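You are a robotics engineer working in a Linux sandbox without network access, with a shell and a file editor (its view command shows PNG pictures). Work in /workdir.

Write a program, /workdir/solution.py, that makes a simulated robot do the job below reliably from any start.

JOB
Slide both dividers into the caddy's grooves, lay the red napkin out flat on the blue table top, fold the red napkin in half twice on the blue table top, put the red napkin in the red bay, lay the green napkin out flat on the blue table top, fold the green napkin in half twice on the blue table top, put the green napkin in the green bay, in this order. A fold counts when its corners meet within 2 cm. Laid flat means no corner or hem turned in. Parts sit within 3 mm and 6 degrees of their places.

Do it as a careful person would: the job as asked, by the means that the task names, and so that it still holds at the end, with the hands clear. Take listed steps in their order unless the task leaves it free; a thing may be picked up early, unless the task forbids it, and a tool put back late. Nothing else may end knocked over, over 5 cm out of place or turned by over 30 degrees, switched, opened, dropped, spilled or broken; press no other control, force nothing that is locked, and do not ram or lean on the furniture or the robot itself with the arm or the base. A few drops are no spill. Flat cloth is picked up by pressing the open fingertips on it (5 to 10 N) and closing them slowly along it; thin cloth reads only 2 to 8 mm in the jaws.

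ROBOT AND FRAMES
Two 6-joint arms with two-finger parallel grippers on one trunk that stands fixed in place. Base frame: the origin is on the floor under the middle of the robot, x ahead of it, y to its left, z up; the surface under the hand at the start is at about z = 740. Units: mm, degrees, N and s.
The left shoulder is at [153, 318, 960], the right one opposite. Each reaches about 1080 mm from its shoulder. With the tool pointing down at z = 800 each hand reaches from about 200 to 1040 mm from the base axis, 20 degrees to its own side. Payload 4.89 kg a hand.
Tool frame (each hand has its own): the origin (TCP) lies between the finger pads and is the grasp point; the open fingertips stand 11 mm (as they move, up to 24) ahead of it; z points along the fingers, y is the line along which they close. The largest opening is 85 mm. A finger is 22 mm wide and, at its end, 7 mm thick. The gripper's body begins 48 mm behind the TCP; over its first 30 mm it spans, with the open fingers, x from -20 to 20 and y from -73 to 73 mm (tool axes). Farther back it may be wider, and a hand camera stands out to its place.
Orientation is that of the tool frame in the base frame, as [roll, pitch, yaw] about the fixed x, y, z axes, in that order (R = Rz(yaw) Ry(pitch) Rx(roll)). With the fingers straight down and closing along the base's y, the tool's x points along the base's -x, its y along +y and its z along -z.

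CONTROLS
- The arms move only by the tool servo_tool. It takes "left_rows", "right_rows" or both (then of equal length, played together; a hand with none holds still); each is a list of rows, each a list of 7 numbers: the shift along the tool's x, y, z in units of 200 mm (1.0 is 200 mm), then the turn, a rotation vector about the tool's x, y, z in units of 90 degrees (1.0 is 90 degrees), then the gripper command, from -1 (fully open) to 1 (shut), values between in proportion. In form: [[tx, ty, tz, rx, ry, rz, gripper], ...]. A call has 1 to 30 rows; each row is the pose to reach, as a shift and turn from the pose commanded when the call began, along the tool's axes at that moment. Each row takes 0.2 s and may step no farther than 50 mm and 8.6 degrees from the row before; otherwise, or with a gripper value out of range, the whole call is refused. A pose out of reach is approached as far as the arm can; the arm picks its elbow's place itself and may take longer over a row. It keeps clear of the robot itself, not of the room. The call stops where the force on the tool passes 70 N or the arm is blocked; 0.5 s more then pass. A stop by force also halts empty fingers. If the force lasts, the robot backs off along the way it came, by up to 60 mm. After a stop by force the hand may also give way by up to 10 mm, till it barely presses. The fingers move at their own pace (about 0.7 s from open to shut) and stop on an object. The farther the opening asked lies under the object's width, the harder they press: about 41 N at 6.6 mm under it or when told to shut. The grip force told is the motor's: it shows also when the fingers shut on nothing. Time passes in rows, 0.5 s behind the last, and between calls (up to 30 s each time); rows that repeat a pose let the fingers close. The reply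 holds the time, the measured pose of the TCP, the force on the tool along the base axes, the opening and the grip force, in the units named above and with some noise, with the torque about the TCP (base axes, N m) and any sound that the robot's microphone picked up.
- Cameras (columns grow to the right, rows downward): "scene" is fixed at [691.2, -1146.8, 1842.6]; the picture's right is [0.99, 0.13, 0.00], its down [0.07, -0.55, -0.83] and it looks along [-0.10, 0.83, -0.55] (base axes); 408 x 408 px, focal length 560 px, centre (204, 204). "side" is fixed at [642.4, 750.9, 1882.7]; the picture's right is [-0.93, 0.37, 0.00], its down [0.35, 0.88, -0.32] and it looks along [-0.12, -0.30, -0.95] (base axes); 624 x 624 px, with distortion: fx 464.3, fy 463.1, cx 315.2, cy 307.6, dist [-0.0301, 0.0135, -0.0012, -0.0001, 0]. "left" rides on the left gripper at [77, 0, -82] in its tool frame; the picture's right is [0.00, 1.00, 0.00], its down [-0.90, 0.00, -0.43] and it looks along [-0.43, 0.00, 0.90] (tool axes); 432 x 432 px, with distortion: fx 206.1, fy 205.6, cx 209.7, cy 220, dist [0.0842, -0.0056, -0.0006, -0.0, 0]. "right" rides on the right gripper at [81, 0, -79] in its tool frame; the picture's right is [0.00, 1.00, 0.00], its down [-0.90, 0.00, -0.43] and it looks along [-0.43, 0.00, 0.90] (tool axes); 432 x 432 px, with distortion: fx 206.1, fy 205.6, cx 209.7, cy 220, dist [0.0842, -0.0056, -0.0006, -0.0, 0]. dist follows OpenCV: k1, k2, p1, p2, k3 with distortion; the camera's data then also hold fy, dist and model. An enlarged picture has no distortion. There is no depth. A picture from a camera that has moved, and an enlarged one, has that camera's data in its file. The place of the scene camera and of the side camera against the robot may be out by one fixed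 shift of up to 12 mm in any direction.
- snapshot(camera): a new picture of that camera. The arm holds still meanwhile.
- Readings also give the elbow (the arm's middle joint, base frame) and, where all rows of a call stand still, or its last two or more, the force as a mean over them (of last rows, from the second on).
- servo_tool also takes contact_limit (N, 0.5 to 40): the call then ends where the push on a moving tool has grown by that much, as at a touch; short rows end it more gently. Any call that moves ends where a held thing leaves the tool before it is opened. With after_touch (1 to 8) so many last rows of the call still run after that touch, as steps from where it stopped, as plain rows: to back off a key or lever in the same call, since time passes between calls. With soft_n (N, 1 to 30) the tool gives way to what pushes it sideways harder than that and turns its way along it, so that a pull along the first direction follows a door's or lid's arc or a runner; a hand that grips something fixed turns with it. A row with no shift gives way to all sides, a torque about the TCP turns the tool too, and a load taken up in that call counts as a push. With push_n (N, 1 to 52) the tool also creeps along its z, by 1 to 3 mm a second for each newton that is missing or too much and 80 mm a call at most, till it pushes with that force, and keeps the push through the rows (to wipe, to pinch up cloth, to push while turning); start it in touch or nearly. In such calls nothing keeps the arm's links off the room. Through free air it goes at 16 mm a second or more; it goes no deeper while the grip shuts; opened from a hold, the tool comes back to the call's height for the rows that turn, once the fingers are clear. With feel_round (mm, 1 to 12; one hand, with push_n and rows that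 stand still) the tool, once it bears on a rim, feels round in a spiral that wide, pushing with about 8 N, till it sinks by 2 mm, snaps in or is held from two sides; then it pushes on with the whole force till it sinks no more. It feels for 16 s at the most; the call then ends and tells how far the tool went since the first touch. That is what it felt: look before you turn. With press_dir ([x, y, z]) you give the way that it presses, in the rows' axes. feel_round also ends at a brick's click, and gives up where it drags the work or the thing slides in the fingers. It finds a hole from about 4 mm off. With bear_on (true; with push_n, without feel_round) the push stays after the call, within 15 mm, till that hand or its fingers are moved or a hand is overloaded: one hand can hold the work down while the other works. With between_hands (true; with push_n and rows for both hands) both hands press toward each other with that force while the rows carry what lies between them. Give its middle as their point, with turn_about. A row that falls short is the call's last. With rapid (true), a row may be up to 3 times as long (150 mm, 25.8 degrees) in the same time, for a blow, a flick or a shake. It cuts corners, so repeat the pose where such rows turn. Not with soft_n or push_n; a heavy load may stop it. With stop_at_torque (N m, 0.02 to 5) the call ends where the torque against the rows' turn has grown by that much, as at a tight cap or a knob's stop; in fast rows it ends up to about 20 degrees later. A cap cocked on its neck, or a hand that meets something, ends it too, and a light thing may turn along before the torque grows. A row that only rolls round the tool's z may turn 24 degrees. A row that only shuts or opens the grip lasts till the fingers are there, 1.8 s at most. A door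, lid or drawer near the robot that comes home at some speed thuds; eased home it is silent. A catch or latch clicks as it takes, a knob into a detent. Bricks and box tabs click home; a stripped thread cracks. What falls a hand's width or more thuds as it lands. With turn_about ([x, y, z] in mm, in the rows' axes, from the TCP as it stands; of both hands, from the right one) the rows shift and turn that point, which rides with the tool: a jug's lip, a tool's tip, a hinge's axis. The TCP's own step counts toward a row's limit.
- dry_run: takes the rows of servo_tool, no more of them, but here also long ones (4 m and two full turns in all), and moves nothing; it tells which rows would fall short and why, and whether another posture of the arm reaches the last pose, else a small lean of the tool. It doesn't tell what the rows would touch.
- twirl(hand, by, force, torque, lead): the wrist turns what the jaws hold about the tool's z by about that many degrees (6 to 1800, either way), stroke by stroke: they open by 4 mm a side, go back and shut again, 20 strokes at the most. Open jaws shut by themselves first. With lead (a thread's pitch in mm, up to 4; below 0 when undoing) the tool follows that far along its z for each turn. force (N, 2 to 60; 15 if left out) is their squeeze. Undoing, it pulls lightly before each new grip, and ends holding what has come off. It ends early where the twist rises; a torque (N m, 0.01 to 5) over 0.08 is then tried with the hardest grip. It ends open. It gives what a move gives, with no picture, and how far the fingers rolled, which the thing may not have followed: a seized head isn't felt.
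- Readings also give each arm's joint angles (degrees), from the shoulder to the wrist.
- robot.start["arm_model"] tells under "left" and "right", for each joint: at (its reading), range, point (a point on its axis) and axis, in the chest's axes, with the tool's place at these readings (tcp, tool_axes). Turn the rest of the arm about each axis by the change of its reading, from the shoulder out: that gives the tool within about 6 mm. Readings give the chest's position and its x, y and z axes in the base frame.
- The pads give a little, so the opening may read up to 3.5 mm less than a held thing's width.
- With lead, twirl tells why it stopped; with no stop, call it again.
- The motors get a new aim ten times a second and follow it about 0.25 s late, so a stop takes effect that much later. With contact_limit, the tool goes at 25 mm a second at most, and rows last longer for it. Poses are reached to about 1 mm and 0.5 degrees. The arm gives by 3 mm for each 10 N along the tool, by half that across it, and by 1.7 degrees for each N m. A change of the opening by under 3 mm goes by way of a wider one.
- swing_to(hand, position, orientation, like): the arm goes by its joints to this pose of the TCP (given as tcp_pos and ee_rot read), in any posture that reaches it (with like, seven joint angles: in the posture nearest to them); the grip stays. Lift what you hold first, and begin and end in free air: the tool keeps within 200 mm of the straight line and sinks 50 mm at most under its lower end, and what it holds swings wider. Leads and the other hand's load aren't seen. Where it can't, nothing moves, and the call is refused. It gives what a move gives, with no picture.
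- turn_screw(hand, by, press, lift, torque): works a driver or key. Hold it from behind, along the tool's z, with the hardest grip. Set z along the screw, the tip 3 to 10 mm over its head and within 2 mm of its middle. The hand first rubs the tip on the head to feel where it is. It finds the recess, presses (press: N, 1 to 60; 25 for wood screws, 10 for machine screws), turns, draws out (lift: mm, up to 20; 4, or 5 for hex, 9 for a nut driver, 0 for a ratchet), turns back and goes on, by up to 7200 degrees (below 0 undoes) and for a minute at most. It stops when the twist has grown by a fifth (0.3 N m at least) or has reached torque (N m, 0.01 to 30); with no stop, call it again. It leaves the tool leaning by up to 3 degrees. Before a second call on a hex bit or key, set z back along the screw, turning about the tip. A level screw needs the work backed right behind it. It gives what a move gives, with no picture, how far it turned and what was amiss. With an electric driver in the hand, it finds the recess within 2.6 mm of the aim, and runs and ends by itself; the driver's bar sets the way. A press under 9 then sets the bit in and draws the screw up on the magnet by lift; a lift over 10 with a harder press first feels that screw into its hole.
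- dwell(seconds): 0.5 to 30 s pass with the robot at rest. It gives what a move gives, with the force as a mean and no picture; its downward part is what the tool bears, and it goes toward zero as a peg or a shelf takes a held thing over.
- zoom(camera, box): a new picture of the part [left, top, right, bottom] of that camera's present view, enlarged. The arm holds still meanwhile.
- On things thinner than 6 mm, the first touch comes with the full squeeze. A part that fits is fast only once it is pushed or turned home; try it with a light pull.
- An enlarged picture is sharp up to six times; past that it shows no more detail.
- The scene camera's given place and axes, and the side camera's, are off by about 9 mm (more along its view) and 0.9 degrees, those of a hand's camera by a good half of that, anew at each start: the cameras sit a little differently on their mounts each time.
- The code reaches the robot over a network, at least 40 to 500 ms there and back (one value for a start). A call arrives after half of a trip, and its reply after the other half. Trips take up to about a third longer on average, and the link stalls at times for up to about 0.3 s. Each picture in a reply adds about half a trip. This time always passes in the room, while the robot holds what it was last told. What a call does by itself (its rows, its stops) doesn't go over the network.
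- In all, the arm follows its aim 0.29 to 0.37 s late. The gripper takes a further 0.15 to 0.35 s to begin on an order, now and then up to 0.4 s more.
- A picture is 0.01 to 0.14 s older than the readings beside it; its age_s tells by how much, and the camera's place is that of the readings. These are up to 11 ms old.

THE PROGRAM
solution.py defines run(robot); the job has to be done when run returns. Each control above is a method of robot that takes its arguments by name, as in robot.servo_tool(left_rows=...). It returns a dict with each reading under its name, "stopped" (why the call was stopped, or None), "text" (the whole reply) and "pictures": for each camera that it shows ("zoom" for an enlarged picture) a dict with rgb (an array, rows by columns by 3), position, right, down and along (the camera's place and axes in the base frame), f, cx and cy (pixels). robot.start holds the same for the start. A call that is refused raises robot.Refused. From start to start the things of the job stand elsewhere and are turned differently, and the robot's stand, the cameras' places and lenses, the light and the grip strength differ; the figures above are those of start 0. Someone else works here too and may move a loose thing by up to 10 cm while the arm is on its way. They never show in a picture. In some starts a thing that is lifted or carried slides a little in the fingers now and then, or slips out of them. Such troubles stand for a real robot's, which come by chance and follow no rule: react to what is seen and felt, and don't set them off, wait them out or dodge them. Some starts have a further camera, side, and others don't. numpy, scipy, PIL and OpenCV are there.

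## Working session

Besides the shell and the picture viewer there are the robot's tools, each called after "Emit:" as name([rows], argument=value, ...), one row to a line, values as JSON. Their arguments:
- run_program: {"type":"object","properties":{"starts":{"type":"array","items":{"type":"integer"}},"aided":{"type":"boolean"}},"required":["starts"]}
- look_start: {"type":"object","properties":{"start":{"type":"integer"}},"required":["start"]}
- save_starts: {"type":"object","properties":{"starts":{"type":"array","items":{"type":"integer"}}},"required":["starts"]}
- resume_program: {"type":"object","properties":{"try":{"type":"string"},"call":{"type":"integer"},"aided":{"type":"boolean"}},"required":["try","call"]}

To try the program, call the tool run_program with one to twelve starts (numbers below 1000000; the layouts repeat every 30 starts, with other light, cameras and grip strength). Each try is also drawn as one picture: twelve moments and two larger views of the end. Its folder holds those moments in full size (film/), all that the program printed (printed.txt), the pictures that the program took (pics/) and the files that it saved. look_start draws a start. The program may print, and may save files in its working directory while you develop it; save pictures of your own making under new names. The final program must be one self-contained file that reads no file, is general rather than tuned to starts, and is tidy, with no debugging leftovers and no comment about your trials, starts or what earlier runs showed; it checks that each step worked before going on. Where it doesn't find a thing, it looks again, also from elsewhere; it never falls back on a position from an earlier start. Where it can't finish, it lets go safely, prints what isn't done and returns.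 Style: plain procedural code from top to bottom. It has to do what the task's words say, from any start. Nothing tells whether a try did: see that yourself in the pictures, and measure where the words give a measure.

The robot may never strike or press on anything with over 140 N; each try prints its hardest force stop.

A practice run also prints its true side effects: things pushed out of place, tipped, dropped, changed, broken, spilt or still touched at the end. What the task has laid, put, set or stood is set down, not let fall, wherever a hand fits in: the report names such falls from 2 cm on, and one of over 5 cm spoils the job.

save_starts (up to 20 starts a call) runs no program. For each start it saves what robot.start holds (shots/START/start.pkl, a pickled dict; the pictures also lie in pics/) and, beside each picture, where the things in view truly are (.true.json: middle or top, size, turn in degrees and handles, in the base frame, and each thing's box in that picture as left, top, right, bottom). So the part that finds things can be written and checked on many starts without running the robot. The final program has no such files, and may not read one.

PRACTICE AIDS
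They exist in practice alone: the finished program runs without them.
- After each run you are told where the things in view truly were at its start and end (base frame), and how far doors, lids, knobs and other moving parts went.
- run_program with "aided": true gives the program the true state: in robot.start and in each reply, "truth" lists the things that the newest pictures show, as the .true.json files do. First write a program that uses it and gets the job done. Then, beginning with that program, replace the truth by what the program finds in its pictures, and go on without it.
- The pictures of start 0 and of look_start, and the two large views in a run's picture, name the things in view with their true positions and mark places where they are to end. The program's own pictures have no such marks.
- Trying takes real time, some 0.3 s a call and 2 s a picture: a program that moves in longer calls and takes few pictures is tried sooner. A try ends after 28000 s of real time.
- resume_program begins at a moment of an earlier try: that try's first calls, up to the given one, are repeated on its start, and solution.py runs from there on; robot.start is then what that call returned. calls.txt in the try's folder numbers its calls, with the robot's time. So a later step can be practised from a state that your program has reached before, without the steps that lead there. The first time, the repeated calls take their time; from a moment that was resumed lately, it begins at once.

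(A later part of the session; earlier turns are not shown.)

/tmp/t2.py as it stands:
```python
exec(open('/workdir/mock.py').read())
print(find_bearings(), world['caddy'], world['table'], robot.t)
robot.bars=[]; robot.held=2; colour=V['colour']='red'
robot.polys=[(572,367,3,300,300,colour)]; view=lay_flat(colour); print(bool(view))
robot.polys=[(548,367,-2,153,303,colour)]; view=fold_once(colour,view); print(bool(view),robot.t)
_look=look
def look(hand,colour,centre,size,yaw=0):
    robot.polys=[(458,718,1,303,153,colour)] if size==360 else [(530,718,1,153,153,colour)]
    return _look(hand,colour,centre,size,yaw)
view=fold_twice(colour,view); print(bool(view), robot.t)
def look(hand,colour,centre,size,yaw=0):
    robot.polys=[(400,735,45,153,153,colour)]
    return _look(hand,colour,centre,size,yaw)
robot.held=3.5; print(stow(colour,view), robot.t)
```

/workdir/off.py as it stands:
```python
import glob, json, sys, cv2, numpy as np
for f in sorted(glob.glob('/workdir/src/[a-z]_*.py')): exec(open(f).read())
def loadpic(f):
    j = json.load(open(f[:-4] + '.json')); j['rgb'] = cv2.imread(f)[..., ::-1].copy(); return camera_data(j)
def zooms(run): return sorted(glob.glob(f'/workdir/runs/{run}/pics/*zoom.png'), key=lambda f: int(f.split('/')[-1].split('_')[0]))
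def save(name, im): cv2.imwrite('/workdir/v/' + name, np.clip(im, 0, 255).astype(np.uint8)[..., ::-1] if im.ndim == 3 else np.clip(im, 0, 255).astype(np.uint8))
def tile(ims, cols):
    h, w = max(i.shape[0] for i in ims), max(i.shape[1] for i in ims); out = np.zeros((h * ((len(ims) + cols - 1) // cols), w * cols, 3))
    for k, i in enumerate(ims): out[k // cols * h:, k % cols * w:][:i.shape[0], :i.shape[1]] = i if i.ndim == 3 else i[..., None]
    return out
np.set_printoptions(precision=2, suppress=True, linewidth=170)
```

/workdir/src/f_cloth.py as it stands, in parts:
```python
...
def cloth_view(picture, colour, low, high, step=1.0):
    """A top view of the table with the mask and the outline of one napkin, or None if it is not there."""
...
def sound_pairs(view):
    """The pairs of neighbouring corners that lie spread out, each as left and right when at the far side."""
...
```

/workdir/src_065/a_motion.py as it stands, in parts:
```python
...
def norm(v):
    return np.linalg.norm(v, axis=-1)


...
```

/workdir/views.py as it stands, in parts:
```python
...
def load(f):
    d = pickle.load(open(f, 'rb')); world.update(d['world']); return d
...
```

```bash
cd /workdir && cat > /tmp/s2.py <<'E'
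import sys; sys.argv=['x']; __name__='m'; exec(open('/workdir/views.py').read())
n=bad=0
for f in sorted(glob.glob('/workdir/runs/06[1-5]*_start*/*_laid.pkl')+glob.glob('/workdir/runs/06[1-5]*_start*/*_heap.pkl')):
    d=load(f)
    if not d['box'] or not d['truth']: continue
    v=cloth_view(d['picture'],d['colour'],*d['box'])
    if not v or v['area']<0.56: continue
    hs=[h for h in map(hold_of,sound_pairs(v)) if h['possible']]
    if not hs: continue
    h=min(hs,key=lambda h:h['awkward']); c=np.array(d['truth'][0],float)[:,:2]; n+=1
    D=[norm(c-p['point']) for p in h['spots'].values()]; i=[int(k.argmin()) for k in D]
    if (i[0]-i[1])%2==0 or max(k.min() for k in D)>85 or min(k.min() for k in D)<40: bad+=1; print(f[14:],'%.2f'%v['area'],i,[round(k.min()) for k in D],round(h['swing']),round(h['awkward'],1))
print(n,bad)
E
python3 /tmp/s2.py; timeout 500 python3 /tmp/t2.py 2>&1 | tail -20
```

```text
061_start91/34_laid.pkl 0.71 [2, 3] [66, 31] 61 2.7
062_start107/12_laid.pkl 0.96 [2, 3] [64, 38] -8 1.8
062_start107/30_laid.pkl 1.01 [1, 0] [23, 63] -1 2.3
062_start97/12_heap.pkl 0.67 [0, 3] [66, 28] -9 3.0
064_start113/05_laid.pkl 0.86 [1, 0] [67, 33] -99 3.2
064_start113/06_laid.pkl 0.79 [3, 0] [68, 11] 2 2.9
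064_start117/08_laid.pkl 0.98 [2, 3] [65, 34] 4 1.9
064_start118/10_laid.pkl 0.76 [3, 0] [39, 66] 78 3.3
065_start124/18_heap.pkl 0.59 [2, 0] [61, 27] 73 1.5
065_start125/33_laid.pkl 0.97 [1, 2] [40, 57] 2 1.6
065_start130/24_laid.pkl 0.71 [1, 2] [33, 68] 67 2.5
148 11
True [589.   45.2 746.    0.1] [[331. -88.]
 [880. 848.]] 55.900000000000006
True
True 122.40000000000003
True 174.00000000000006
False 235.9000000000001
```

```bash
cd /workdir && cat e.py && cat mk.sh && cat src/dev.py && wc -l src/*.py && ls
```

```text
def run(robot):
    begin(robot); n = run_number(); V['wall'] = 3600
    ok = find_bearings(); trace('bearings', ok, world['caddy'], world['table'].tolist())
    try:
        home = []
        for c in SIDE:
            ok = fit_divider(c, home); trace('fitted', c, ok); home += [c] * ok
        V['force'] = (90, -90, 0, 0)[n % 4]
        for c in SIDE:
            V['colour'] = c; log('VARIANT', V)
            ok = fold_and_stow(c); trace('note', 'DONE' if ok else 'FAILED')
        park('left')
    except Timeout: print('cap')
#!/bin/bash
cat src/[a-z]_*.py src/dev.py e.py > solution.py; python3 -m pyflakes solution.py 2>/dev/null; python3 -c "import ast;ast.parse(open('/workdir/solution.py').read())"
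import time, pickle, os, re
T0 = time.time()
V = {}
_play = play
class Timeout(Exception): pass
def play(paths, **options):
    if world['reply']['clock'] > V.get('cap', 1e9) or time.time() - T0 > V.get('wall', 1e9): raise Timeout()
    r = _play(paths, **options)
    if r and 'as was asked' not in r:
        log('   STOP', round(world['reply']['clock'], 1), r, '|', ' | '.join(l for l in world['reply']['text'].split('\n') if 'reach' in l or 'stops so far' in l)[:300])
    return r
_photo = photo
PICS = []
def photo(hand, points=None):
    p = _photo(hand, points)
    PICS.append(p); return p
def begin(robot):
    world['robot'] = robot; world['reply'] = robot.start
    if 'left_tcp_pos' not in world['reply']: world['reply'] = robot.dwell(seconds=0.5)
    for h in HANDS:
        take_stock(h)
        if aim[h][6] < 12: aim[h][6] = 0
        note_camera(h, robot.start['pictures'].get(h) or robot.snapshot(camera=h)['pictures'][h])
_log = open('log.txt', 'w')
def log(*a): print(*a, file=_log, flush=True)
np.set_printoptions(precision=1, suppress=True, linewidth=200, legacy='1.25')
def things(name): return [t for t in world['reply'].get('truth', []) if t['name'] == name]
def nap():
    t = things(V.get('colour', 'red') + ' napkin')
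    return (np.array(t[0]['own_corners']).astype(int).tolist(), t[0]['lies_open'], t[0]['top_z']) if t else None
def trace(tag, *a):
    log(round(world['reply']['clock']), f'[{round(time.time()-T0)}]', tag, *[np.round(v, 2) if isinstance(v, (float, np.ndarray)) else v for v in a])
    if tag in ('divider', 'probe'): log('      truth', [(t['centre'], t['yaw'], t.get('tilt')) for t in things('divider')])
    if tag in ('carried', 'shut'): log('      ', nap())
SHOWN = []
def show(tag, view):
    world['reply'] = world['robot'].dwell(seconds=0.5)
    SHOWN.append(tag); name = f'{len(SHOWN):02d}_{tag}'
    pickle.dump(dict(picture=PICS[-1], colour=V.get('colour'), truth=nap(), world={k: v for k, v in world.items() if k not in ('robot', 'reply', 'empty caddy')}, box=view and (view['origin'], view['places'][-1, -1]), aim=dict(aim)), open(name + '.pkl', 'wb'))
    trace('VIEW ' + name, view and round(view['area'], 2), view and [(c['tip'].round().tolist(), round(c['inward']), round(c['score'], 2)) for c in find_corners(view)]); log('      ', nap())
def restore(path):
    d = pickle.load(open('/workdir/runs/' + path, 'rb')); world.update(d['world']); V['colour'] = d['colour']; return d
def run_number(): return int(re.findall(r'start(\d+)', os.getcwd())[-1])
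def peek(tag, centre, size=110, hand='left'):
    show(tag, look(hand, V['colour'], centre, size, aim[hand][3])); print(tag, nap())
def spread_of():
    t = nap()
    if not t: return None
    c = np.array(t[0], float); d = norm(c[:, None] - c[None])
    return np.sort(d[np.triu_indices(4, 1)]).round().tolist(), t[1], t[2]
def state(tag): log('STATE', round(world['reply']['clock']), tag, *((nap()[0], spread_of()[0][-1], nap()[2]) if nap() else ()), [reading(h, 'gripper_width') for h in HANDS if aim[h][6] < 5])
SNAPS = []
def snap(tag, hands=HANDS):
    for h in hands:
        p = _photo(h, [aim[h][:3] + vec(i, j, k) for i in (-35, 35) for j in (-35, 35) for k in (-5, 45)])
        SNAPS.append(tag); cv2.imwrite(f'snap{len(SNAPS):02d}_{tag}_{h[0]}.png', p['rgb'][..., ::-1])
def dump(colour):
    put_down(); view = find_napkin(colour)
    if view and pinch({'left': spot(view['middle'], 0)}, 60):
        go('left', to(z=1090), to(bay_middle(world['caddy'], colour)[:2]), to(z=790), to(opening=30), to(), to(z=950))
def scene(tag, cams=('scene', 'side'), size=150, at=None):
    t = nap()
    if not t and at is None: return
    c = vec(at) if at is not None else (np.array(t[0], float).mean(0) + aim['left'][:3]) / 2
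    for cam in cams:
        if cam not in world.setdefault('fixed', {}):
            try: world['fixed'][cam] = camera_data(world['robot'].snapshot(camera=cam)['pictures'][cam])
            except Exception: world['fixed'][cam] = None
        p = world['fixed'][cam]
        if p is None: continue
        u = project(p, c); half = size * p['f'] / norm(c - p['position']); u = np.clip(u, half, len(p['rgb']) - half)
        shot = world['robot'].zoom(camera=cam, box=[int(v) for v in vec(u - half, u + half)])['pictures']['zoom']
        im = np.ascontiguousarray(shot['rgb'][..., ::-1])
        for i, q in enumerate(t[0] if t else ()): cv2.putText(im, str(i), tuple(int(k) for k in project(camera_data(shot), vec(q)) + (4, 4)), 0, 0.5, (255, 255, 0), 1)
        SNAPS.append(tag); cv2.imwrite(f'snap{len(SNAPS):02d}_{tag}_{cam}.png', im)
  182 src/a_motion.py
   80 src/b_camera.py
  149 src/c_caddy.py
   60 src/d_table.py
   75 src/dev.py
  290 src/e_divider.py
  213 src/f_cloth.py
  160 src/g_handle.py
  353 src/h_napkin.py
  232 src/i_fold.py
 1794 total
brief.py
corners.py
dv.py
e.py
e034.py
e058.py
e061.py
e062.py
e064.py
e_fold.py
kin.py
last.py
last.sh
lib0.py
lib1.py
mk.sh
mock.py
mont.py
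off.py
per0.py
pics
runs
seq.py
shots
solution.py
src
src_033
src_045
src_046
src_048
src_049
src_052
src_058
src_061
src_062
src_064
src_065
st.py
start0
t1.py
tab.py
v
views.py
```

```bash
cd /workdir && cat src/a_motion.py src/b_camera.py
```

```text
import cv2
import numpy as np
from scipy import ndimage, optimize
from scipy.spatial.transform import Rotation

HANDS = {'left': 1, 'right': -1}  # with the sign of y on each hand's side
SHOULDER = {'left': np.array([60.0, 420.0, 960.0]), 'right': np.array([60.0, -420.0, 960.0])}
TIP = 24.0  # the shut fingertips stand this far ahead of the TCP

world = {}  # the robot, its last reply and what has been measured
aim = {}    # per hand: fingertip x, y, z, yaw, lean along x, lean along y, opening
told = {}   # per hand: the tool pose last commanded


# ---------------------------------------------------------------- geometry

def vec(*parts):
    return np.hstack(parts).astype(float)


def norm(v):
    return np.linalg.norm(v, axis=-1)


def unit(v):
    return np.asarray(v, float) / norm(v)


def cross(a, b):
    return a[..., 0] * b[..., 1] - a[..., 1] * b[..., 0]


def heading(v):
    return np.degrees(np.arctan2(v[1], v[0]))


def towards(angle):
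    return vec(np.cos(np.radians(angle)), np.sin(np.radians(angle)))


def wrap(angle, low=-180, period=360):
    return (angle - low) % period + low


# ---------------------------------------------------------------- moving

def reading(hand, name):
    return world['reply'][f'{hand}_{name}']


def measured_pose(hand):
    turn = Rotation.from_euler('xyz', reading(hand, 'ee_rot'), degrees=True)
    return vec(reading(hand, 'tcp_pos')), turn.as_matrix()


def tip_rise(opening):
    """How far open fingertips stand behind shut ones."""
    return TIP + 32.6 - np.sqrt(57.15 ** 2 - (opening / 2 - 4.9) ** 2)


def leaning(lean):
    return Rotation.from_rotvec([lean[1], -lean[0], 0], degrees=True)


def wrist_middle(hand, place):
    """The yaw at which the wrist is in the middle of its range, with the hand at this place."""
    out = place - SHOULDER[hand][:2]
    return heading(out) + np.degrees(np.arcsin(127 / norm(out))) * HANDS[hand]


def wrist_yaw(hand, place, yaw):
    """The yaw, or the nearest to it, that the wrist can take at this place."""
    middle = wrist_middle(hand, place)
    return middle + np.clip(wrap(yaw - middle), -163, 163)


def lean_needed(hand, place):
    """How far the hand has to lean outward to reach this place."""
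    tilts = np.radians(np.arange(0, 35, 0.25))
    ahead = np.sqrt(norm(place[:2] - SHOULDER[hand][:2]) ** 2 - 127 ** 2) - 266 * np.sin(tilts) - 100 * np.cos(tilts)
    above = place[2] + 266 * np.cos(tilts) - 100 * np.sin(tilts) - SHOULDER[hand][2]
    return np.degrees(tilts[np.argmax(vec(np.hypot(ahead, above)[:-1], 0) < 810)])


def tool_pose(hand, goal):
    """The TCP pose for an aim. The hand leans outward where it would not reach upright."""
    out, need = unit(goal[:2] - SHOULDER[hand][:2]), lean_needed(hand, goal)
    lean = goal[4:6] + (out * max(0, need - goal[4:6] @ out) if need else 0)
    yaw = np.clip(goal[3], *(wrist_middle(hand, goal[:2]) + vec(-166, 166)))
    axes = (leaning(lean) * Rotation.from_euler('z', yaw, degrees=True)).as_matrix() * [-1, 1, -1]
    return goal[:3] - axes[:, 2] * TIP, axes


def take_stock(hand):
    """Make the aim what the arm really does."""
    told[hand] = place, axes = measured_pose(hand)
    fingers = axes[:, 2]
    lean = fingers[:2] / max(norm(fingers[:2]), 1e-9) * np.degrees(np.arccos(min(1, -fingers[2])))
    upright = leaning(lean).inv().apply(axes[:, 1])
    joints = reading(hand, 'joint angles')
    wound = (joints[6] - joints[0]) * HANDS[hand]
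    opening = aim[hand][6] if hand in aim else min(85, reading(hand, 'gripper_width'))
    aim[hand] = vec(place + fingers * TIP, wrap(heading(upright) - 90, wound - 180), lean, opening)


def play(paths, **options):
    """Run the hands through lists of aims. Returns why they ended early, or None."""
    for first in range(0, len(next(iter(paths.values()))), 30):
        rows = {}
        for hand, path in paths.items():
            start, start_axes = told[hand]
            rows[hand + '_rows'] = []
            for aim[hand] in path[first:first + 30]:
                told[hand] = place, axes = tool_pose(hand, aim[hand])
                turn = Rotation.from_matrix(start_axes.T @ axes).as_rotvec(degrees=True)
                grip = np.clip(1 - 2 * aim[hand][6] / 85, -1, 1)
                rows[hand + '_rows'].append(vec(start_axes.T @ (place - start) / 200, turn / 90, grip).tolist())
        world['reply'] = world['robot'].servo_tool(**rows, **options)
        short = 'out of reach' in world['reply']['text']
        if world['reply']['stopped'] or short:
            for hand in paths:
                take_stock(hand)
            return world['reply']['stopped'] or 'out of reach'
    return None


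def to(at=None, z=None, yaw=None, lean=None, opening=None, by=None):
    """A waypoint; what is left out stays as it is."""
    return dict(at=at, z=z, yaw=yaw, lean=lean, opening=opening, by=by)


def reached(start, waypoint):
    goal = start.copy()
    for key, part in (('at', slice(0, 2)), ('z', 2), ('yaw', 3), ('lean', slice(4, 6)), ('opening', 6)):
        if waypoint[key] is not None:
            goal[part] = waypoint[key]
    if waypoint['by'] is not None:
        goal[:3] += waypoint['by']
    return goal


def rows_allowed(hand, path):
    poses = [tool_pose(hand, goal) for goal in path]
    return all(norm(a[0] - b[0]) < 47 and Rotation.from_matrix(a[1].T @ b[1]).magnitude() < np.radians(7.8)
               for a, b in zip(poses, poses[1:]))


def move(ways, step=45, **options):
    """Move the hands together through their waypoints, by at most step mm a row."""
    paths = {hand: [aim[hand]] for hand in ways}
    for k in range(max(map(len, ways.values()))):
        legs = {hand: (paths[hand][-1], reached(paths[hand][-1], way[k] if k < len(way) else to()))
                for hand, way in ways.items()}
        count = max(1, *(int(np.ceil(norm(b[:3] - a[:3]) / step - 1e-6)) for a, b in legs.values()))
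        while not all(rows_allowed(hand, np.linspace(a, b, count + 1)) for hand, (a, b) in legs.items()):
            count += 1
        for hand, (a, b) in legs.items():
            paths[hand] += list(np.linspace(a, b, count + 1)[1:])
    return play({hand: path[1:] for hand, path in paths.items()}, **options)


def go(hand, *waypoints, **options):
    return move({hand: waypoints}, **options)


def go_all(hands, *waypoints, **options):
    return move({hand: waypoints for hand in hands}, **options)


def settle(*hands, within=0.4):
    """Take out the small difference between the aims and the measured poses."""
    goals = {hand: [aim[hand]] for hand in hands}
    for _ in range(4):
        for hand in hands:
            take_stock(hand)
        errors = [norm(aim[hand][:3] - goals[hand][0][:3]) for hand in hands]
        if max(errors) < within:
            aim.update({hand: goals[hand][0] for hand in hands})
            return
        play(goals)


# ---------------------------------------------------------------- cameras

def project(picture, points):
    local = (np.asarray(points, float) - picture['position']) @ picture['axes']
    return local[..., :2] / np.maximum(local[..., 2:], 1e-3) * picture['f'] + picture['centre']


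def corrected(picture, error):
    """The picture with its camera shifted and turned by the error of the mount."""
    return dict(picture, position=picture['position'] + picture['axes'] @ error[:3],
                axes=picture['axes'] @ Rotation.from_rotvec(error[3:], degrees=True).as_matrix())


def camera_data(shot):
    return dict(rgb=np.ascontiguousarray(shot['rgb']), position=vec(shot['position']), f=shot['f'],
                axes=np.array([shot['right'], shot['down'], shot['along']], float).T, centre=vec(shot['cx'], shot['cy']) - 0.5)


def note_camera(hand, shot):
    """Keep the hand camera's data in the tool's frame."""
    place, axes = measured_pose(hand)
    camera = camera_data(shot)
    world['camera', hand] = dict(camera, position=axes.T @ (camera['position'] - place), axes=axes.T @ camera['axes'])
    world['error', hand] = np.zeros(6)


def photo(hand, points=None):
    """An enlarged picture of the hand camera that takes in these points, or else its whole view."""
    camera = world['camera', hand]
    width = len(camera['rgb'])
    box = [0, 0, width, width]
    place, axes = measured_pose(hand)
    if points is not None:
        pixels = np.clip(project(camera, (np.asarray(points) - place) @ axes), 0, width)
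        half = np.clip(np.ptp(pixels, axis=0).max() / 2 + 4, 30, width / 2)
        middle = np.clip((pixels.min(0) + pixels.max(0)) / 2, half, width - half)
        box = [int(v) for v in vec(middle - half, middle + half)]
    shot = world['robot'].zoom(camera=hand, box=box)['pictures']['zoom']
    picture = corrected(camera_data(shot), world['error', hand])
    picture['fingers'] = project(picture, place + axes @ vec(15, 0, TIP - tip_rise(aim[hand][6])))[1]
    return picture


def square(centre, size, z):
    return [vec(vec(centre) + size / 2 * vec(i, j), z) for i in (-1, 1) for j in (-1, 1)]


def on_plane(picture, pixels, z):
    """Where the rays through these pixels meet the level plane at height z."""
    flat = (np.asarray(pixels, float) - picture['centre']) / picture['f']
    rays = flat @ picture['axes'][:, :2].T + picture['axes'][:, 2]
    return picture['position'][:2] + rays[..., :2] * (z - picture['position'][2]) / rays[..., 2:]


def top_view(picture, low, high, z, step=1.0):
    """The picture redrawn from straight above on the plane at height z; rows run along x."""
    x, y = np.meshgrid(np.arange(low[0], high[0], step), np.arange(low[1], high[1], step), indexing='ij')
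    pixels = project(picture, np.stack([x, y, np.full(x.shape, z)], -1)).astype(np.float32)
    rgb = cv2.remap(picture['rgb'].astype(np.float32), pixels[..., 0], pixels[..., 1], cv2.INTER_LINEAR,
                    borderMode=cv2.BORDER_REPLICATE)
    seen = ((pixels >= 0) & (pixels <= len(picture['rgb']) - 1)).all(-1)
    return dict(rgb=rgb, seen=seen, origin=vec(low), step=step, places=np.stack([x, y], -1), pixels=pixels)


def sample(view, layer, points):
    index = (np.asarray(points) - view['origin']) / view['step']
    return ndimage.map_coordinates(layer, [index[..., 0], index[..., 1]], order=1, mode='nearest')


def largest(mask):
    labels, count = ndimage.label(mask)
    return labels == 1 + np.argmax(np.bincount(labels.ravel(), minlength=2)[1:]) if count else mask


def outline(mask):
    """The outer border of a mask as (column, row) pairs."""
    borders = cv2.findContours(mask.astype(np.uint8), cv2.RETR_EXTERNAL, cv2.CHAIN_APPROX_NONE)[0]
    return max(borders, key=len)[:, 0].astype(float)
```

```bash
cd /workdir && cp -r src src_066 && cat src/f_cloth.py src/g_handle.py
```

```text
# ---------------------------------------------------------------- seeing a napkin

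NAPKIN, CHECK = 300, 11.5  # the side of a napkin and of one of its checks


def cloth_view(picture, colour, low, high, step=1.0):
    """A top view of the table with the mask and the outline of one napkin, or None if it is not there."""
    view = top_view(picture, low, high, world['z'] + 1, step)
    view['seen'] &= (view['pixels'][..., 1] < picture['fingers']) & on_table(view['places'], 2)
    view['seen'] &= cv2.remap(caddy_pixels(picture, 3), view['pixels'], None, cv2.INTER_NEAREST) == 0
    tint = felt_colour(view['rgb'], colour) * view['seen']
    dyed = ndimage.binary_opening(tint > 0.2, np.ones((int(4 / step), int(4 / step))))
    if dyed.sum() * step ** 2 < 500:
        return None
    mask = ((warmth(view) > 0.09) | (tint > 0.25)) & (tint > -0.25) & view['seen']
    mask &= ndimage.distance_transform_edt(~dyed) * step < 19
    mask = ndimage.binary_opening(ndimage.binary_fill_holes(ndimage.binary_closing(mask)))
    return with_outline(dict(view, picture=picture), largest(mask), colour)


def with_outline(view, mask, colour):
    """Add to a top view what a napkin's mask tells, or return None if that is too small."""
    step = view['step']
    if mask.sum() * step ** 2 < 1000:
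        return None
    view['mask'] = mask
    view['ink'] = -np.log(view['rgb'][..., 1 if colour == 'red' else 0] + 10)
    view['area'] = mask.sum() * step ** 2 / NAPKIN ** 2
    view['middle'] = view['places'][mask].mean(0)
    border = ndimage.gaussian_filter1d(outline(mask)[:, ::-1] * step + view['origin'], 1 / step, axis=0, mode='wrap')
    run = vec(0, np.cumsum(norm(np.diff(border, axis=0))))
    view['outline'] = np.stack([np.interp(np.arange(0, run[-1]), run, border[:, k]) for k in (0, 1)], 1)
    return view


def bay_view(picture, colour):
    """A top view of a bay with the outline of the cloth in it, or None."""
    middle = bay_middle(world['caddy'], colour)
    view = top_view(picture, middle[:2] - 130, middle[:2] + 130, middle[2] + 3)
    inside = beyond_edges(view['places'], colour, world['caddy']).max(-1) < -3
    pale = ndimage.binary_opening((felt_colour(view['rgb'], colour) < 0.4) & inside, iterations=2)
    return with_outline(view, largest(ndimage.binary_closing(pale, np.ones((17, 17)))), colour)


def photo_from_above(hand, centre, size, yaw=0):
    """A picture of a square of the table."""
    height = max(size / 1.1, 240)
    place = vec(centre) + (77 - 0.19 * height) * towards(yaw)
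    go(hand, to(z=max(aim[hand][2], world['z'] + 100)), to(place, world['z'] + height - 106, yaw, (0, 0), 85))
    return photo(hand, square(centre, size, world['z']))


def look(hand, colour, centre, size, yaw=0):
    """Look for a napkin on a square of the table."""
    return cloth_view(photo_from_above(hand, centre, size, yaw), colour, vec(centre) - size * 0.6, vec(centre) + size * 0.6)


def height_of(pictures, points):
    """How high the cloth lies over these points of the table, by matching its checks in two pictures."""
    heights, matches = np.arange(0, 20, 0.5), []
    greys = [cv2.GaussianBlur(picture['rgb'].astype(np.float32).mean(-1), (0, 0), 1) for picture in pictures]
    for height in heights:
        places = np.column_stack([points, np.full(len(points), world['z'] + height)])
        shades = [ndimage.map_coordinates(grey, project(picture, places).T[::-1], order=1) for grey, picture in zip(greys, pictures)]
        matches.append(np.corrcoef(shades)[0, 1])
    return heights[np.argmax(matches)]


def fit_line(points):
    middle = points.mean(0)
    direction = np.linalg.svd(points - middle, full_matrices=False)[2][0]
    return middle, direction * np.sign(direction @ (points[-1] - points[0]))


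def meeting_point(view, index, steps):
    """Where the outline's two straight stretches on either side of a point would meet, and their two directions."""
    border = view['outline']
    (p, one), (q, other) = (fit_line(border[(index + way * steps) % len(border)]) for way in (1, -1))
    if abs(cross(one, other)) < 0.75:
        return None, None
    return p + one * cross(q - p, other) / cross(one, other), np.array([one, other])


def hem_corner(view, near):
    """The corner that two long hems make about the point near, and by how much the cloth ends short of it."""
    tip, hems = meeting_point(view, np.argmin(norm(view['outline'] - near)), np.arange(38, 88))
    if tip is None:
        return None
    return dict(tip=tip, inward=heading(hems.sum(0)), short=norm(view['outline'] - tip).min(), skew=abs(hems[0] @ hems[1]))


def trueness(view, corner, along, inside):
    """To what share the checks run the way of a corner's hems at a place this far along its right and its left hem."""
    hems = towards(corner['inward'] - 45), towards(corner['inward'] + 45)
    offsets = view['places'][view['mask']] - (corner['tip'] + along * hems[0] + inside * hems[1])
    weights = np.exp(-(norm(offsets) / 10) ** 2 / 2) + 1e-12
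    ink = view['ink'][view['mask']] - np.average(view['ink'][view['mask']], weights=weights)
    waves = [np.average(ink * np.exp(1j * np.pi / CHECK * offsets @ hem), weights=weights) for hem in hems]
    return 2 * norm(np.abs(waves)) ** 2 / (np.average(ink ** 2, weights=weights) + 1e-9)


def sharp_bends(view, reach):
    """The points at which the outline, taken this far to either side, bends outward the most."""
    border = view['outline']
    before, after = np.roll(border, reach, 0) - border, np.roll(border, -reach, 0) - border
    sense = np.sign(cross(border, np.roll(border, -1, 0)).sum())
    angles = np.degrees(np.arctan2(cross(after, before) * sense, (before * after).sum(1))) % 360
    return np.flatnonzero((angles == ndimage.minimum_filter1d(angles, reach + 3, mode='wrap')) & (angles < 130))


def sound_corners(view):
    """The corners of the napkin that lie spread out, or nearly so."""
    corners = [dict(corner, short=0, sharp=True) for corner in find_corners(view) if corner['score'] > 0.75]
    for index in sharp_bends(view, 70):
        corner = hem_corner(view, view['outline'][index])
        if corner and corner['short'] < 36 and corner['skew'] < 0.33:
            sharp = [other for other in corners if other.get('sharp') and norm(other['tip'] - corner['tip']) < 16]
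            corners.append(dict(sharp[0], inward=corner['inward']) if sharp else corner)
    corners = [dict(corner, true=trueness(view, corner, 42, 42)) for corner in corners]
    return [corner for corner in corners if corner['true'] > 0.35]


def sound_pairs(view):
    """The pairs of neighbouring corners that lie spread out, each as left and right when at the far side."""
    corners = sound_corners(view)
    return [(left, right) for left in corners for right in corners
            if 258 < norm(left['tip'] - right['tip']) < 325
            and abs(wrap(heading(right['tip'] - left['tip']) - 45 - left['inward'])) < 26
            and abs(wrap(heading(left['tip'] - right['tip']) + 45 - right['inward'])) < 26]


def end_at(view, tip):
    """An end of the napkin, with the heading that leads into the cloth from there."""
    near = view['mask'] & (norm(view['places'] - tip) < 80)
    return dict(tip=tip, inward=heading(view['places'][near].mean(0) - tip))


def hem_lengths(view, corner):
    """How far the outline runs straight on from a corner, on its right and on its left."""
    lengths = []
    for turn in (-45, 45):
        offsets = view['outline'] - corner['tip']
        index = np.argmin(norm(offsets - 12 * towards(corner['inward'] + turn)))
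        way = np.sign(norm(offsets[(index + 5) % len(offsets)]) - norm(offsets[index - 5]))
        run = offsets[(index + int(way or 1) * np.arange(280)) % len(offsets)]
        bent = [abs(cross(unit(run[k] - run[0]), run[:k] - run[0])).max() > 2 + k / 60 for k in range(10, 280, 3)]
        lengths.append(norm(run[10 + 3 * np.argmax(bent + [True]) - 3]))
    return vec(lengths)


def match_checks(view, tip, hems):
    """How well the three by three checks at a tip match those at a napkin's corner."""
    first, second = np.meshgrid(*[(np.arange(12) + 0.5) / 4] * 2, indexing='ij')
    matches = []
    for sizes in np.dstack(np.meshgrid(*[CHECK * vec(0.78, 0.89, 1, 1.1)] * 2)).reshape(-1, 2, 1):
        ink = sample(view, view['ink'], tip + np.dstack([first, second]) @ (hems * sizes))
        for odd in ((0, 0), (0, 1), (1, 0), (1, 1)):
            pattern = (first.astype(int) + odd[0]) % 2 + (second.astype(int) + odd[1]) % 2
            matches.append(np.corrcoef(ink.ravel(), pattern.ravel())[0, 1])
    return max(matches)


def find_corners(view):
    """The napkin's own corners that lie free on the table, the surest first."""
    corners = []
    for index in sharp_bends(view, 12):
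        fits = []
        for reach in (16, 30):
            tip, hems = meeting_point(view, index, np.arange(3, reach))
            if tip is not None and norm(tip - view['outline'][index]) < 6:
                fits.append(dict(tip=tip, inward=heading(hems.sum(0)), score=match_checks(view, tip, hems)))
        corners += sorted(fits, key=lambda fit: -fit['score'])[:1]
    return sorted((corner for corner in corners if corner['score'] > 0.6), key=lambda corner: -corner['score'])


def fit_box(view, axis):
    """The napkin's outline as a box: its middle, its heading near axis, and its sizes along and across that."""
    axis = wrap(cv2.minAreaRect(view['outline'].astype(np.float32))[2], axis - 45, 90)
    axes = np.array([towards(axis), towards(axis + 90)])
    low, high = np.percentile(view['outline'] @ axes.T, [10, 90], axis=0)
    return (low + high) / 2 @ axes, axis, high - low


def stripe_waves(view):
    """Per axis of a spread napkin's box, the stripes as a complex wave; its phase tells how far they are shifted."""
    middle, axis, _ = view['box']
    inside = view['mask'] * 1.0
    level = ndimage.gaussian_filter(view['ink'] * inside, 12) / (ndimage.gaussian_filter(inside, 12) + 1e-6)
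    carriers = [np.exp(-1j * np.pi / CHECK * (view['places'] - middle) @ towards(axis + turn)) for turn in (0, 90)]
    return [ndimage.gaussian_filter((view['ink'] - level) * inside * carrier, 10) for carrier in carriers]


def rumple(view):
    """By what share the checks of a spread napkin are squeezed or skewed, at each place."""
    slopes = [np.angle(np.roll(wave, -1, k) / (wave + 1e-9)) * CHECK / np.pi for wave in stripe_waves(view) for k in (0, 1)]
    return norm(np.dstack(slopes)) * ndimage.binary_erosion(view['mask'], iterations=12)


def midline(view):
    """The two ends of the line between the checks that parts a flat napkin in half, the left one first."""
    middle, axis, sizes = view['box']
    along, across = towards(axis), towards(axis + 90)
    ahead, aside = (view['outline'] - middle) @ along, (view['outline'] - middle) @ across
    hems, inward = view['outline'][abs(aside) < 100], np.outer(-np.sign(ahead[abs(aside) < 100]), along)
    darker = (sample(view, view['ink'], hems + 7 * inward) - sample(view, view['ink'], hems + 18 * inward)) @ inward @ along
    wave, ends = stripe_waves(view)[0], []
    for side in (1, -1):
        hem = middle + np.median(aside[(abs(ahead) < 20) & (side * aside > 0)]) * across
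        phase = np.angle(sample(view, wave, [hem - 20 * side * across])[0] * np.sign(darker) * -1j)
        ends.append(hem - phase * CHECK / np.pi * along)
    return ends


# ---------------------------------------------------------------- handling cloth

def spot(point, yaw, slide=(0, 0), lean=(0, 0)):
    """Where a pinch ends. With slide, one finger stays at the point and the other opens that way."""
    return dict(point=vec(point), yaw=yaw, slide=vec(slide), lean=vec(lean))


def finger_path(place, openings, depth):
    """Waypoints that keep the fingertips this deep under the cloth's face while the opening changes."""
    z = world['z'] + 1 - depth + 11 * np.sin(np.radians(norm(place['lean'])))
    return [to(place['point'] + place['slide'] * opening / 2, z - tip_rise(opening), place['yaw'], place['lean'], opening)
            for opening in openings]


def holds_cloth(*hands, least=0.5):
    return all(reading(hand, 'gripper_width') > least for hand in hands)


def hover(spots, opening, height=70):
    """Bring the open fingertips just over their spots. Returns whether they got there."""
    if move({hand: finger_path(place, [opening], -height) + finger_path(place, [opening], -10)
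             for hand, place in spots.items()}):
        return False
    settle(*spots, within=1.0)
    return True


def press(spots, opening):
    """Press the fingertips on the cloth. Returns the depth at which each hand presses with about 7 N."""
    move({hand: finger_path(place, [opening], 2.5) for hand, place in spots.items()}, step=4.5)
    return {hand: 2.5 + np.clip((7 - reading(hand, 'force')[2]) / 2.5, -4, 2) for hand in spots}


def sweep(spots, opening, end):
    """Press the open fingertips on the cloth and close them along it. Returns why they stopped."""
    depth = press(spots, opening)
    openings = np.linspace(opening, end, int((opening - end) / 5) + 1)
    stopped = move({hand: finger_path(place, openings, depth[hand]) for hand, place in spots.items()})
    trace('shut', {hand: (round(depth[hand], 1), reading(hand, 'force')[2], reading(hand, 'gripper_width'), reading(hand, 'grip_force')) for hand in spots})
    return stopped


def tighten(hands, stopped=None):
    """Shut again the hands whose grip has not come to its full force."""
    for _ in range(2):
        loose = [hand for hand in hands if stopped or reading(hand, 'grip_force') < 15]
        if loose:
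            stopped = go_all(loose, to(opening=4), to(opening=0), to(), to())
            trace('again', {hand: (reading(hand, 'gripper_width'), reading(hand, 'grip_force')) for hand in loose})


def unpinch(spots, opening):
    """Press the shut fingertips on the cloth and open them along it, so that it is spread again."""
    depth = press(spots, 0)
    openings = np.repeat(np.arange(6, opening + 1, 6), 2)
    move({hand: finger_path(place, openings, depth[hand] - 0.4) for hand, place in spots.items()})
    trace('unpinch', {hand: (round(depth[hand], 1), reading(hand, 'force')[2]) for hand in spots})


def pinch(spots, opening, tries=3):
    """Pinch the cloth up at a spot for each hand. Returns whether every hand has cloth."""
    for attempt in range(tries):
        if not hover(spots, opening, 20 if attempt else 70):
            return False
        tighten(spots, sweep(spots, opening, 0))
        least = 1.35 if attempt < tries - 1 else 1.0
        spots = {hand: place for hand, place in spots.items() if not holds_cloth(hand, least=least)}
        if not spots:
            return True
        trace('note', 'weak')
        unpinch(spots, opening)
        go_all(spots, to(by=(0, 0, 20)))
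        opening += 6
    return False


def shove(start, way, opening):
    """Press on cloth with the fingertips and slide it from one spot through others. Returns whether that went well."""
    if not hover({'left': start}, opening):
        return False
    depth = press({'left': start}, opening)['left']
    go('left', *finger_path(start, [opening], depth))
    stopped = go('left', *[finger_path(place, [opening], depth)[0] for place in way], to(), step=14)
    go('left', to(by=(0, 0, 15)), step=15)
    go('left', to(z=world['z'] + 65))
    return not stopped


def carry(ways, step):
    """Move hands that hold cloth. Returns whether they got there and still hold it."""
    stopped = move(ways, step=step)
    trace('carried', {hand: (aim[hand][:3].round().tolist(), reading(hand, 'gripper_width')) for hand in ways})
    return not stopped and holds_cloth(*ways)


def shake(hand):
    """Shake the folds out of cloth that hangs from a hand. Returns whether it still holds."""
    play({hand: [aim[hand] + vec(70 * side, np.zeros(6)) for side in (1, -1) * 4 + (0,) * 10]}, rapid=True)
    return holds_cloth(hand)


def abreast(gap, *poses):
    """Ways for both hands side by side. A pose is the middle, the height, the heading from right to left and a lean."""
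    return {hand: [to(vec(middle) + side * gap / 2 * towards(axis), world['z'] + height, axis - 90 - 90 * side, lean or (0, 0))
                   for middle, height, axis, *lean in poses] for hand, side in HANDS.items()}


def smooth_out(slides, opening, pull=0):
    """Let go of cloth on the table: the inner finger stays still and the outer one spreads the pinch."""
    settle(*slides, within=1.0)
    unpinch({hand: spot(aim[hand][:2], aim[hand][3], slide) for hand, slide in slides.items()}, opening)
    if pull:
        go_all(slides, to(by=(pull, 0, 0)), step=6)
    go_all(slides, to(by=(0, 0, 12)), to(by=(0, 0, 60)), step=15)


def trail(hand, length=390, twist=0, shaken=False):
    """Lift the cloth that one hand holds clear of the table and draw it out along it. Returns whether it still holds."""
    z = world['z']
    start, bearing, yaw = (vec(410, 240), 44, twist - 45) if hand == 'left' else (vec(760, 240), 152, 62)
    clear = vec(max(aim[hand][0], 430), np.clip(aim[hand][1], 260, 520))
    lift = [to(z=max(aim[hand][2], z + 160)), to(clear, z + length + 55, lean=(0, 0)), to(start, z + length + 45, yaw), *[to()] * 4]
    lay = [to(start + ahead * towards(bearing), z + height)
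           for ahead, height in ((8, length), (length - 10, 40), (length + (44 if hand == 'left' else 0), 6))]
    if shaken:
        if not (carry({hand: lift[:2] + [to((560, 380))]}, 40) and shake(hand)):
            return False
        lift = lift[2:]
    return carry({hand: lift}, 40) and carry({hand: lay}, 35)


def set_free(hand, twist=0):
    """Set a trailed corner down so that its tip falls ahead of the hand, and undo the pinch."""
    ahead = aim[hand][3] + 90
    go(hand, to(z=world['z'] + 80), to(aim[hand][:2] - 60 * towards(ahead - twist), world['z'] + 6), step=15)
    smooth_out({hand: towards(ahead)}, 42)


def put_down():
    """Lay whatever cloth the hands hold on the table, let go of it and rise clear."""
    z = world['z']
    holding = [hand for hand in HANDS if aim[hand][6] < 5 and holds_cloth(hand, least=0.3)]
    lifted = [hand for hand in holding if aim[hand][2] > z + 25 or not on_table(aim[hand][:2], 60)]
    keeper = max(lifted, key=lambda hand: reading(hand, 'gripper_width'), default=None)
    trace('put down', holding, lifted)
    if keeper and not all(on_table(aim[hand][:2], 60) for hand in holding):
        go_all(HANDS, to(z=z + 340), to(by=(140, 0, 0), lean=(0, 0)), step=30)
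    for hand in HANDS:
        if hand != keeper:
            go(hand, to(opening=40), to(), to(z=max(aim[hand][2], z + 130)))
            park(hand)
    if keeper:
        if holds_cloth(keeper, least=0.9) and trail(keeper):
            set_free(keeper)
        elif holds_cloth(keeper, least=0.3):
            go(keeper, to((540, 330), lean=(0, 0)), to((560, 400), z + 20), step=25)
        go(keeper, to(opening=40), to(), to(z=max(aim[keeper][2], z + 130)))
        park(keeper)
```

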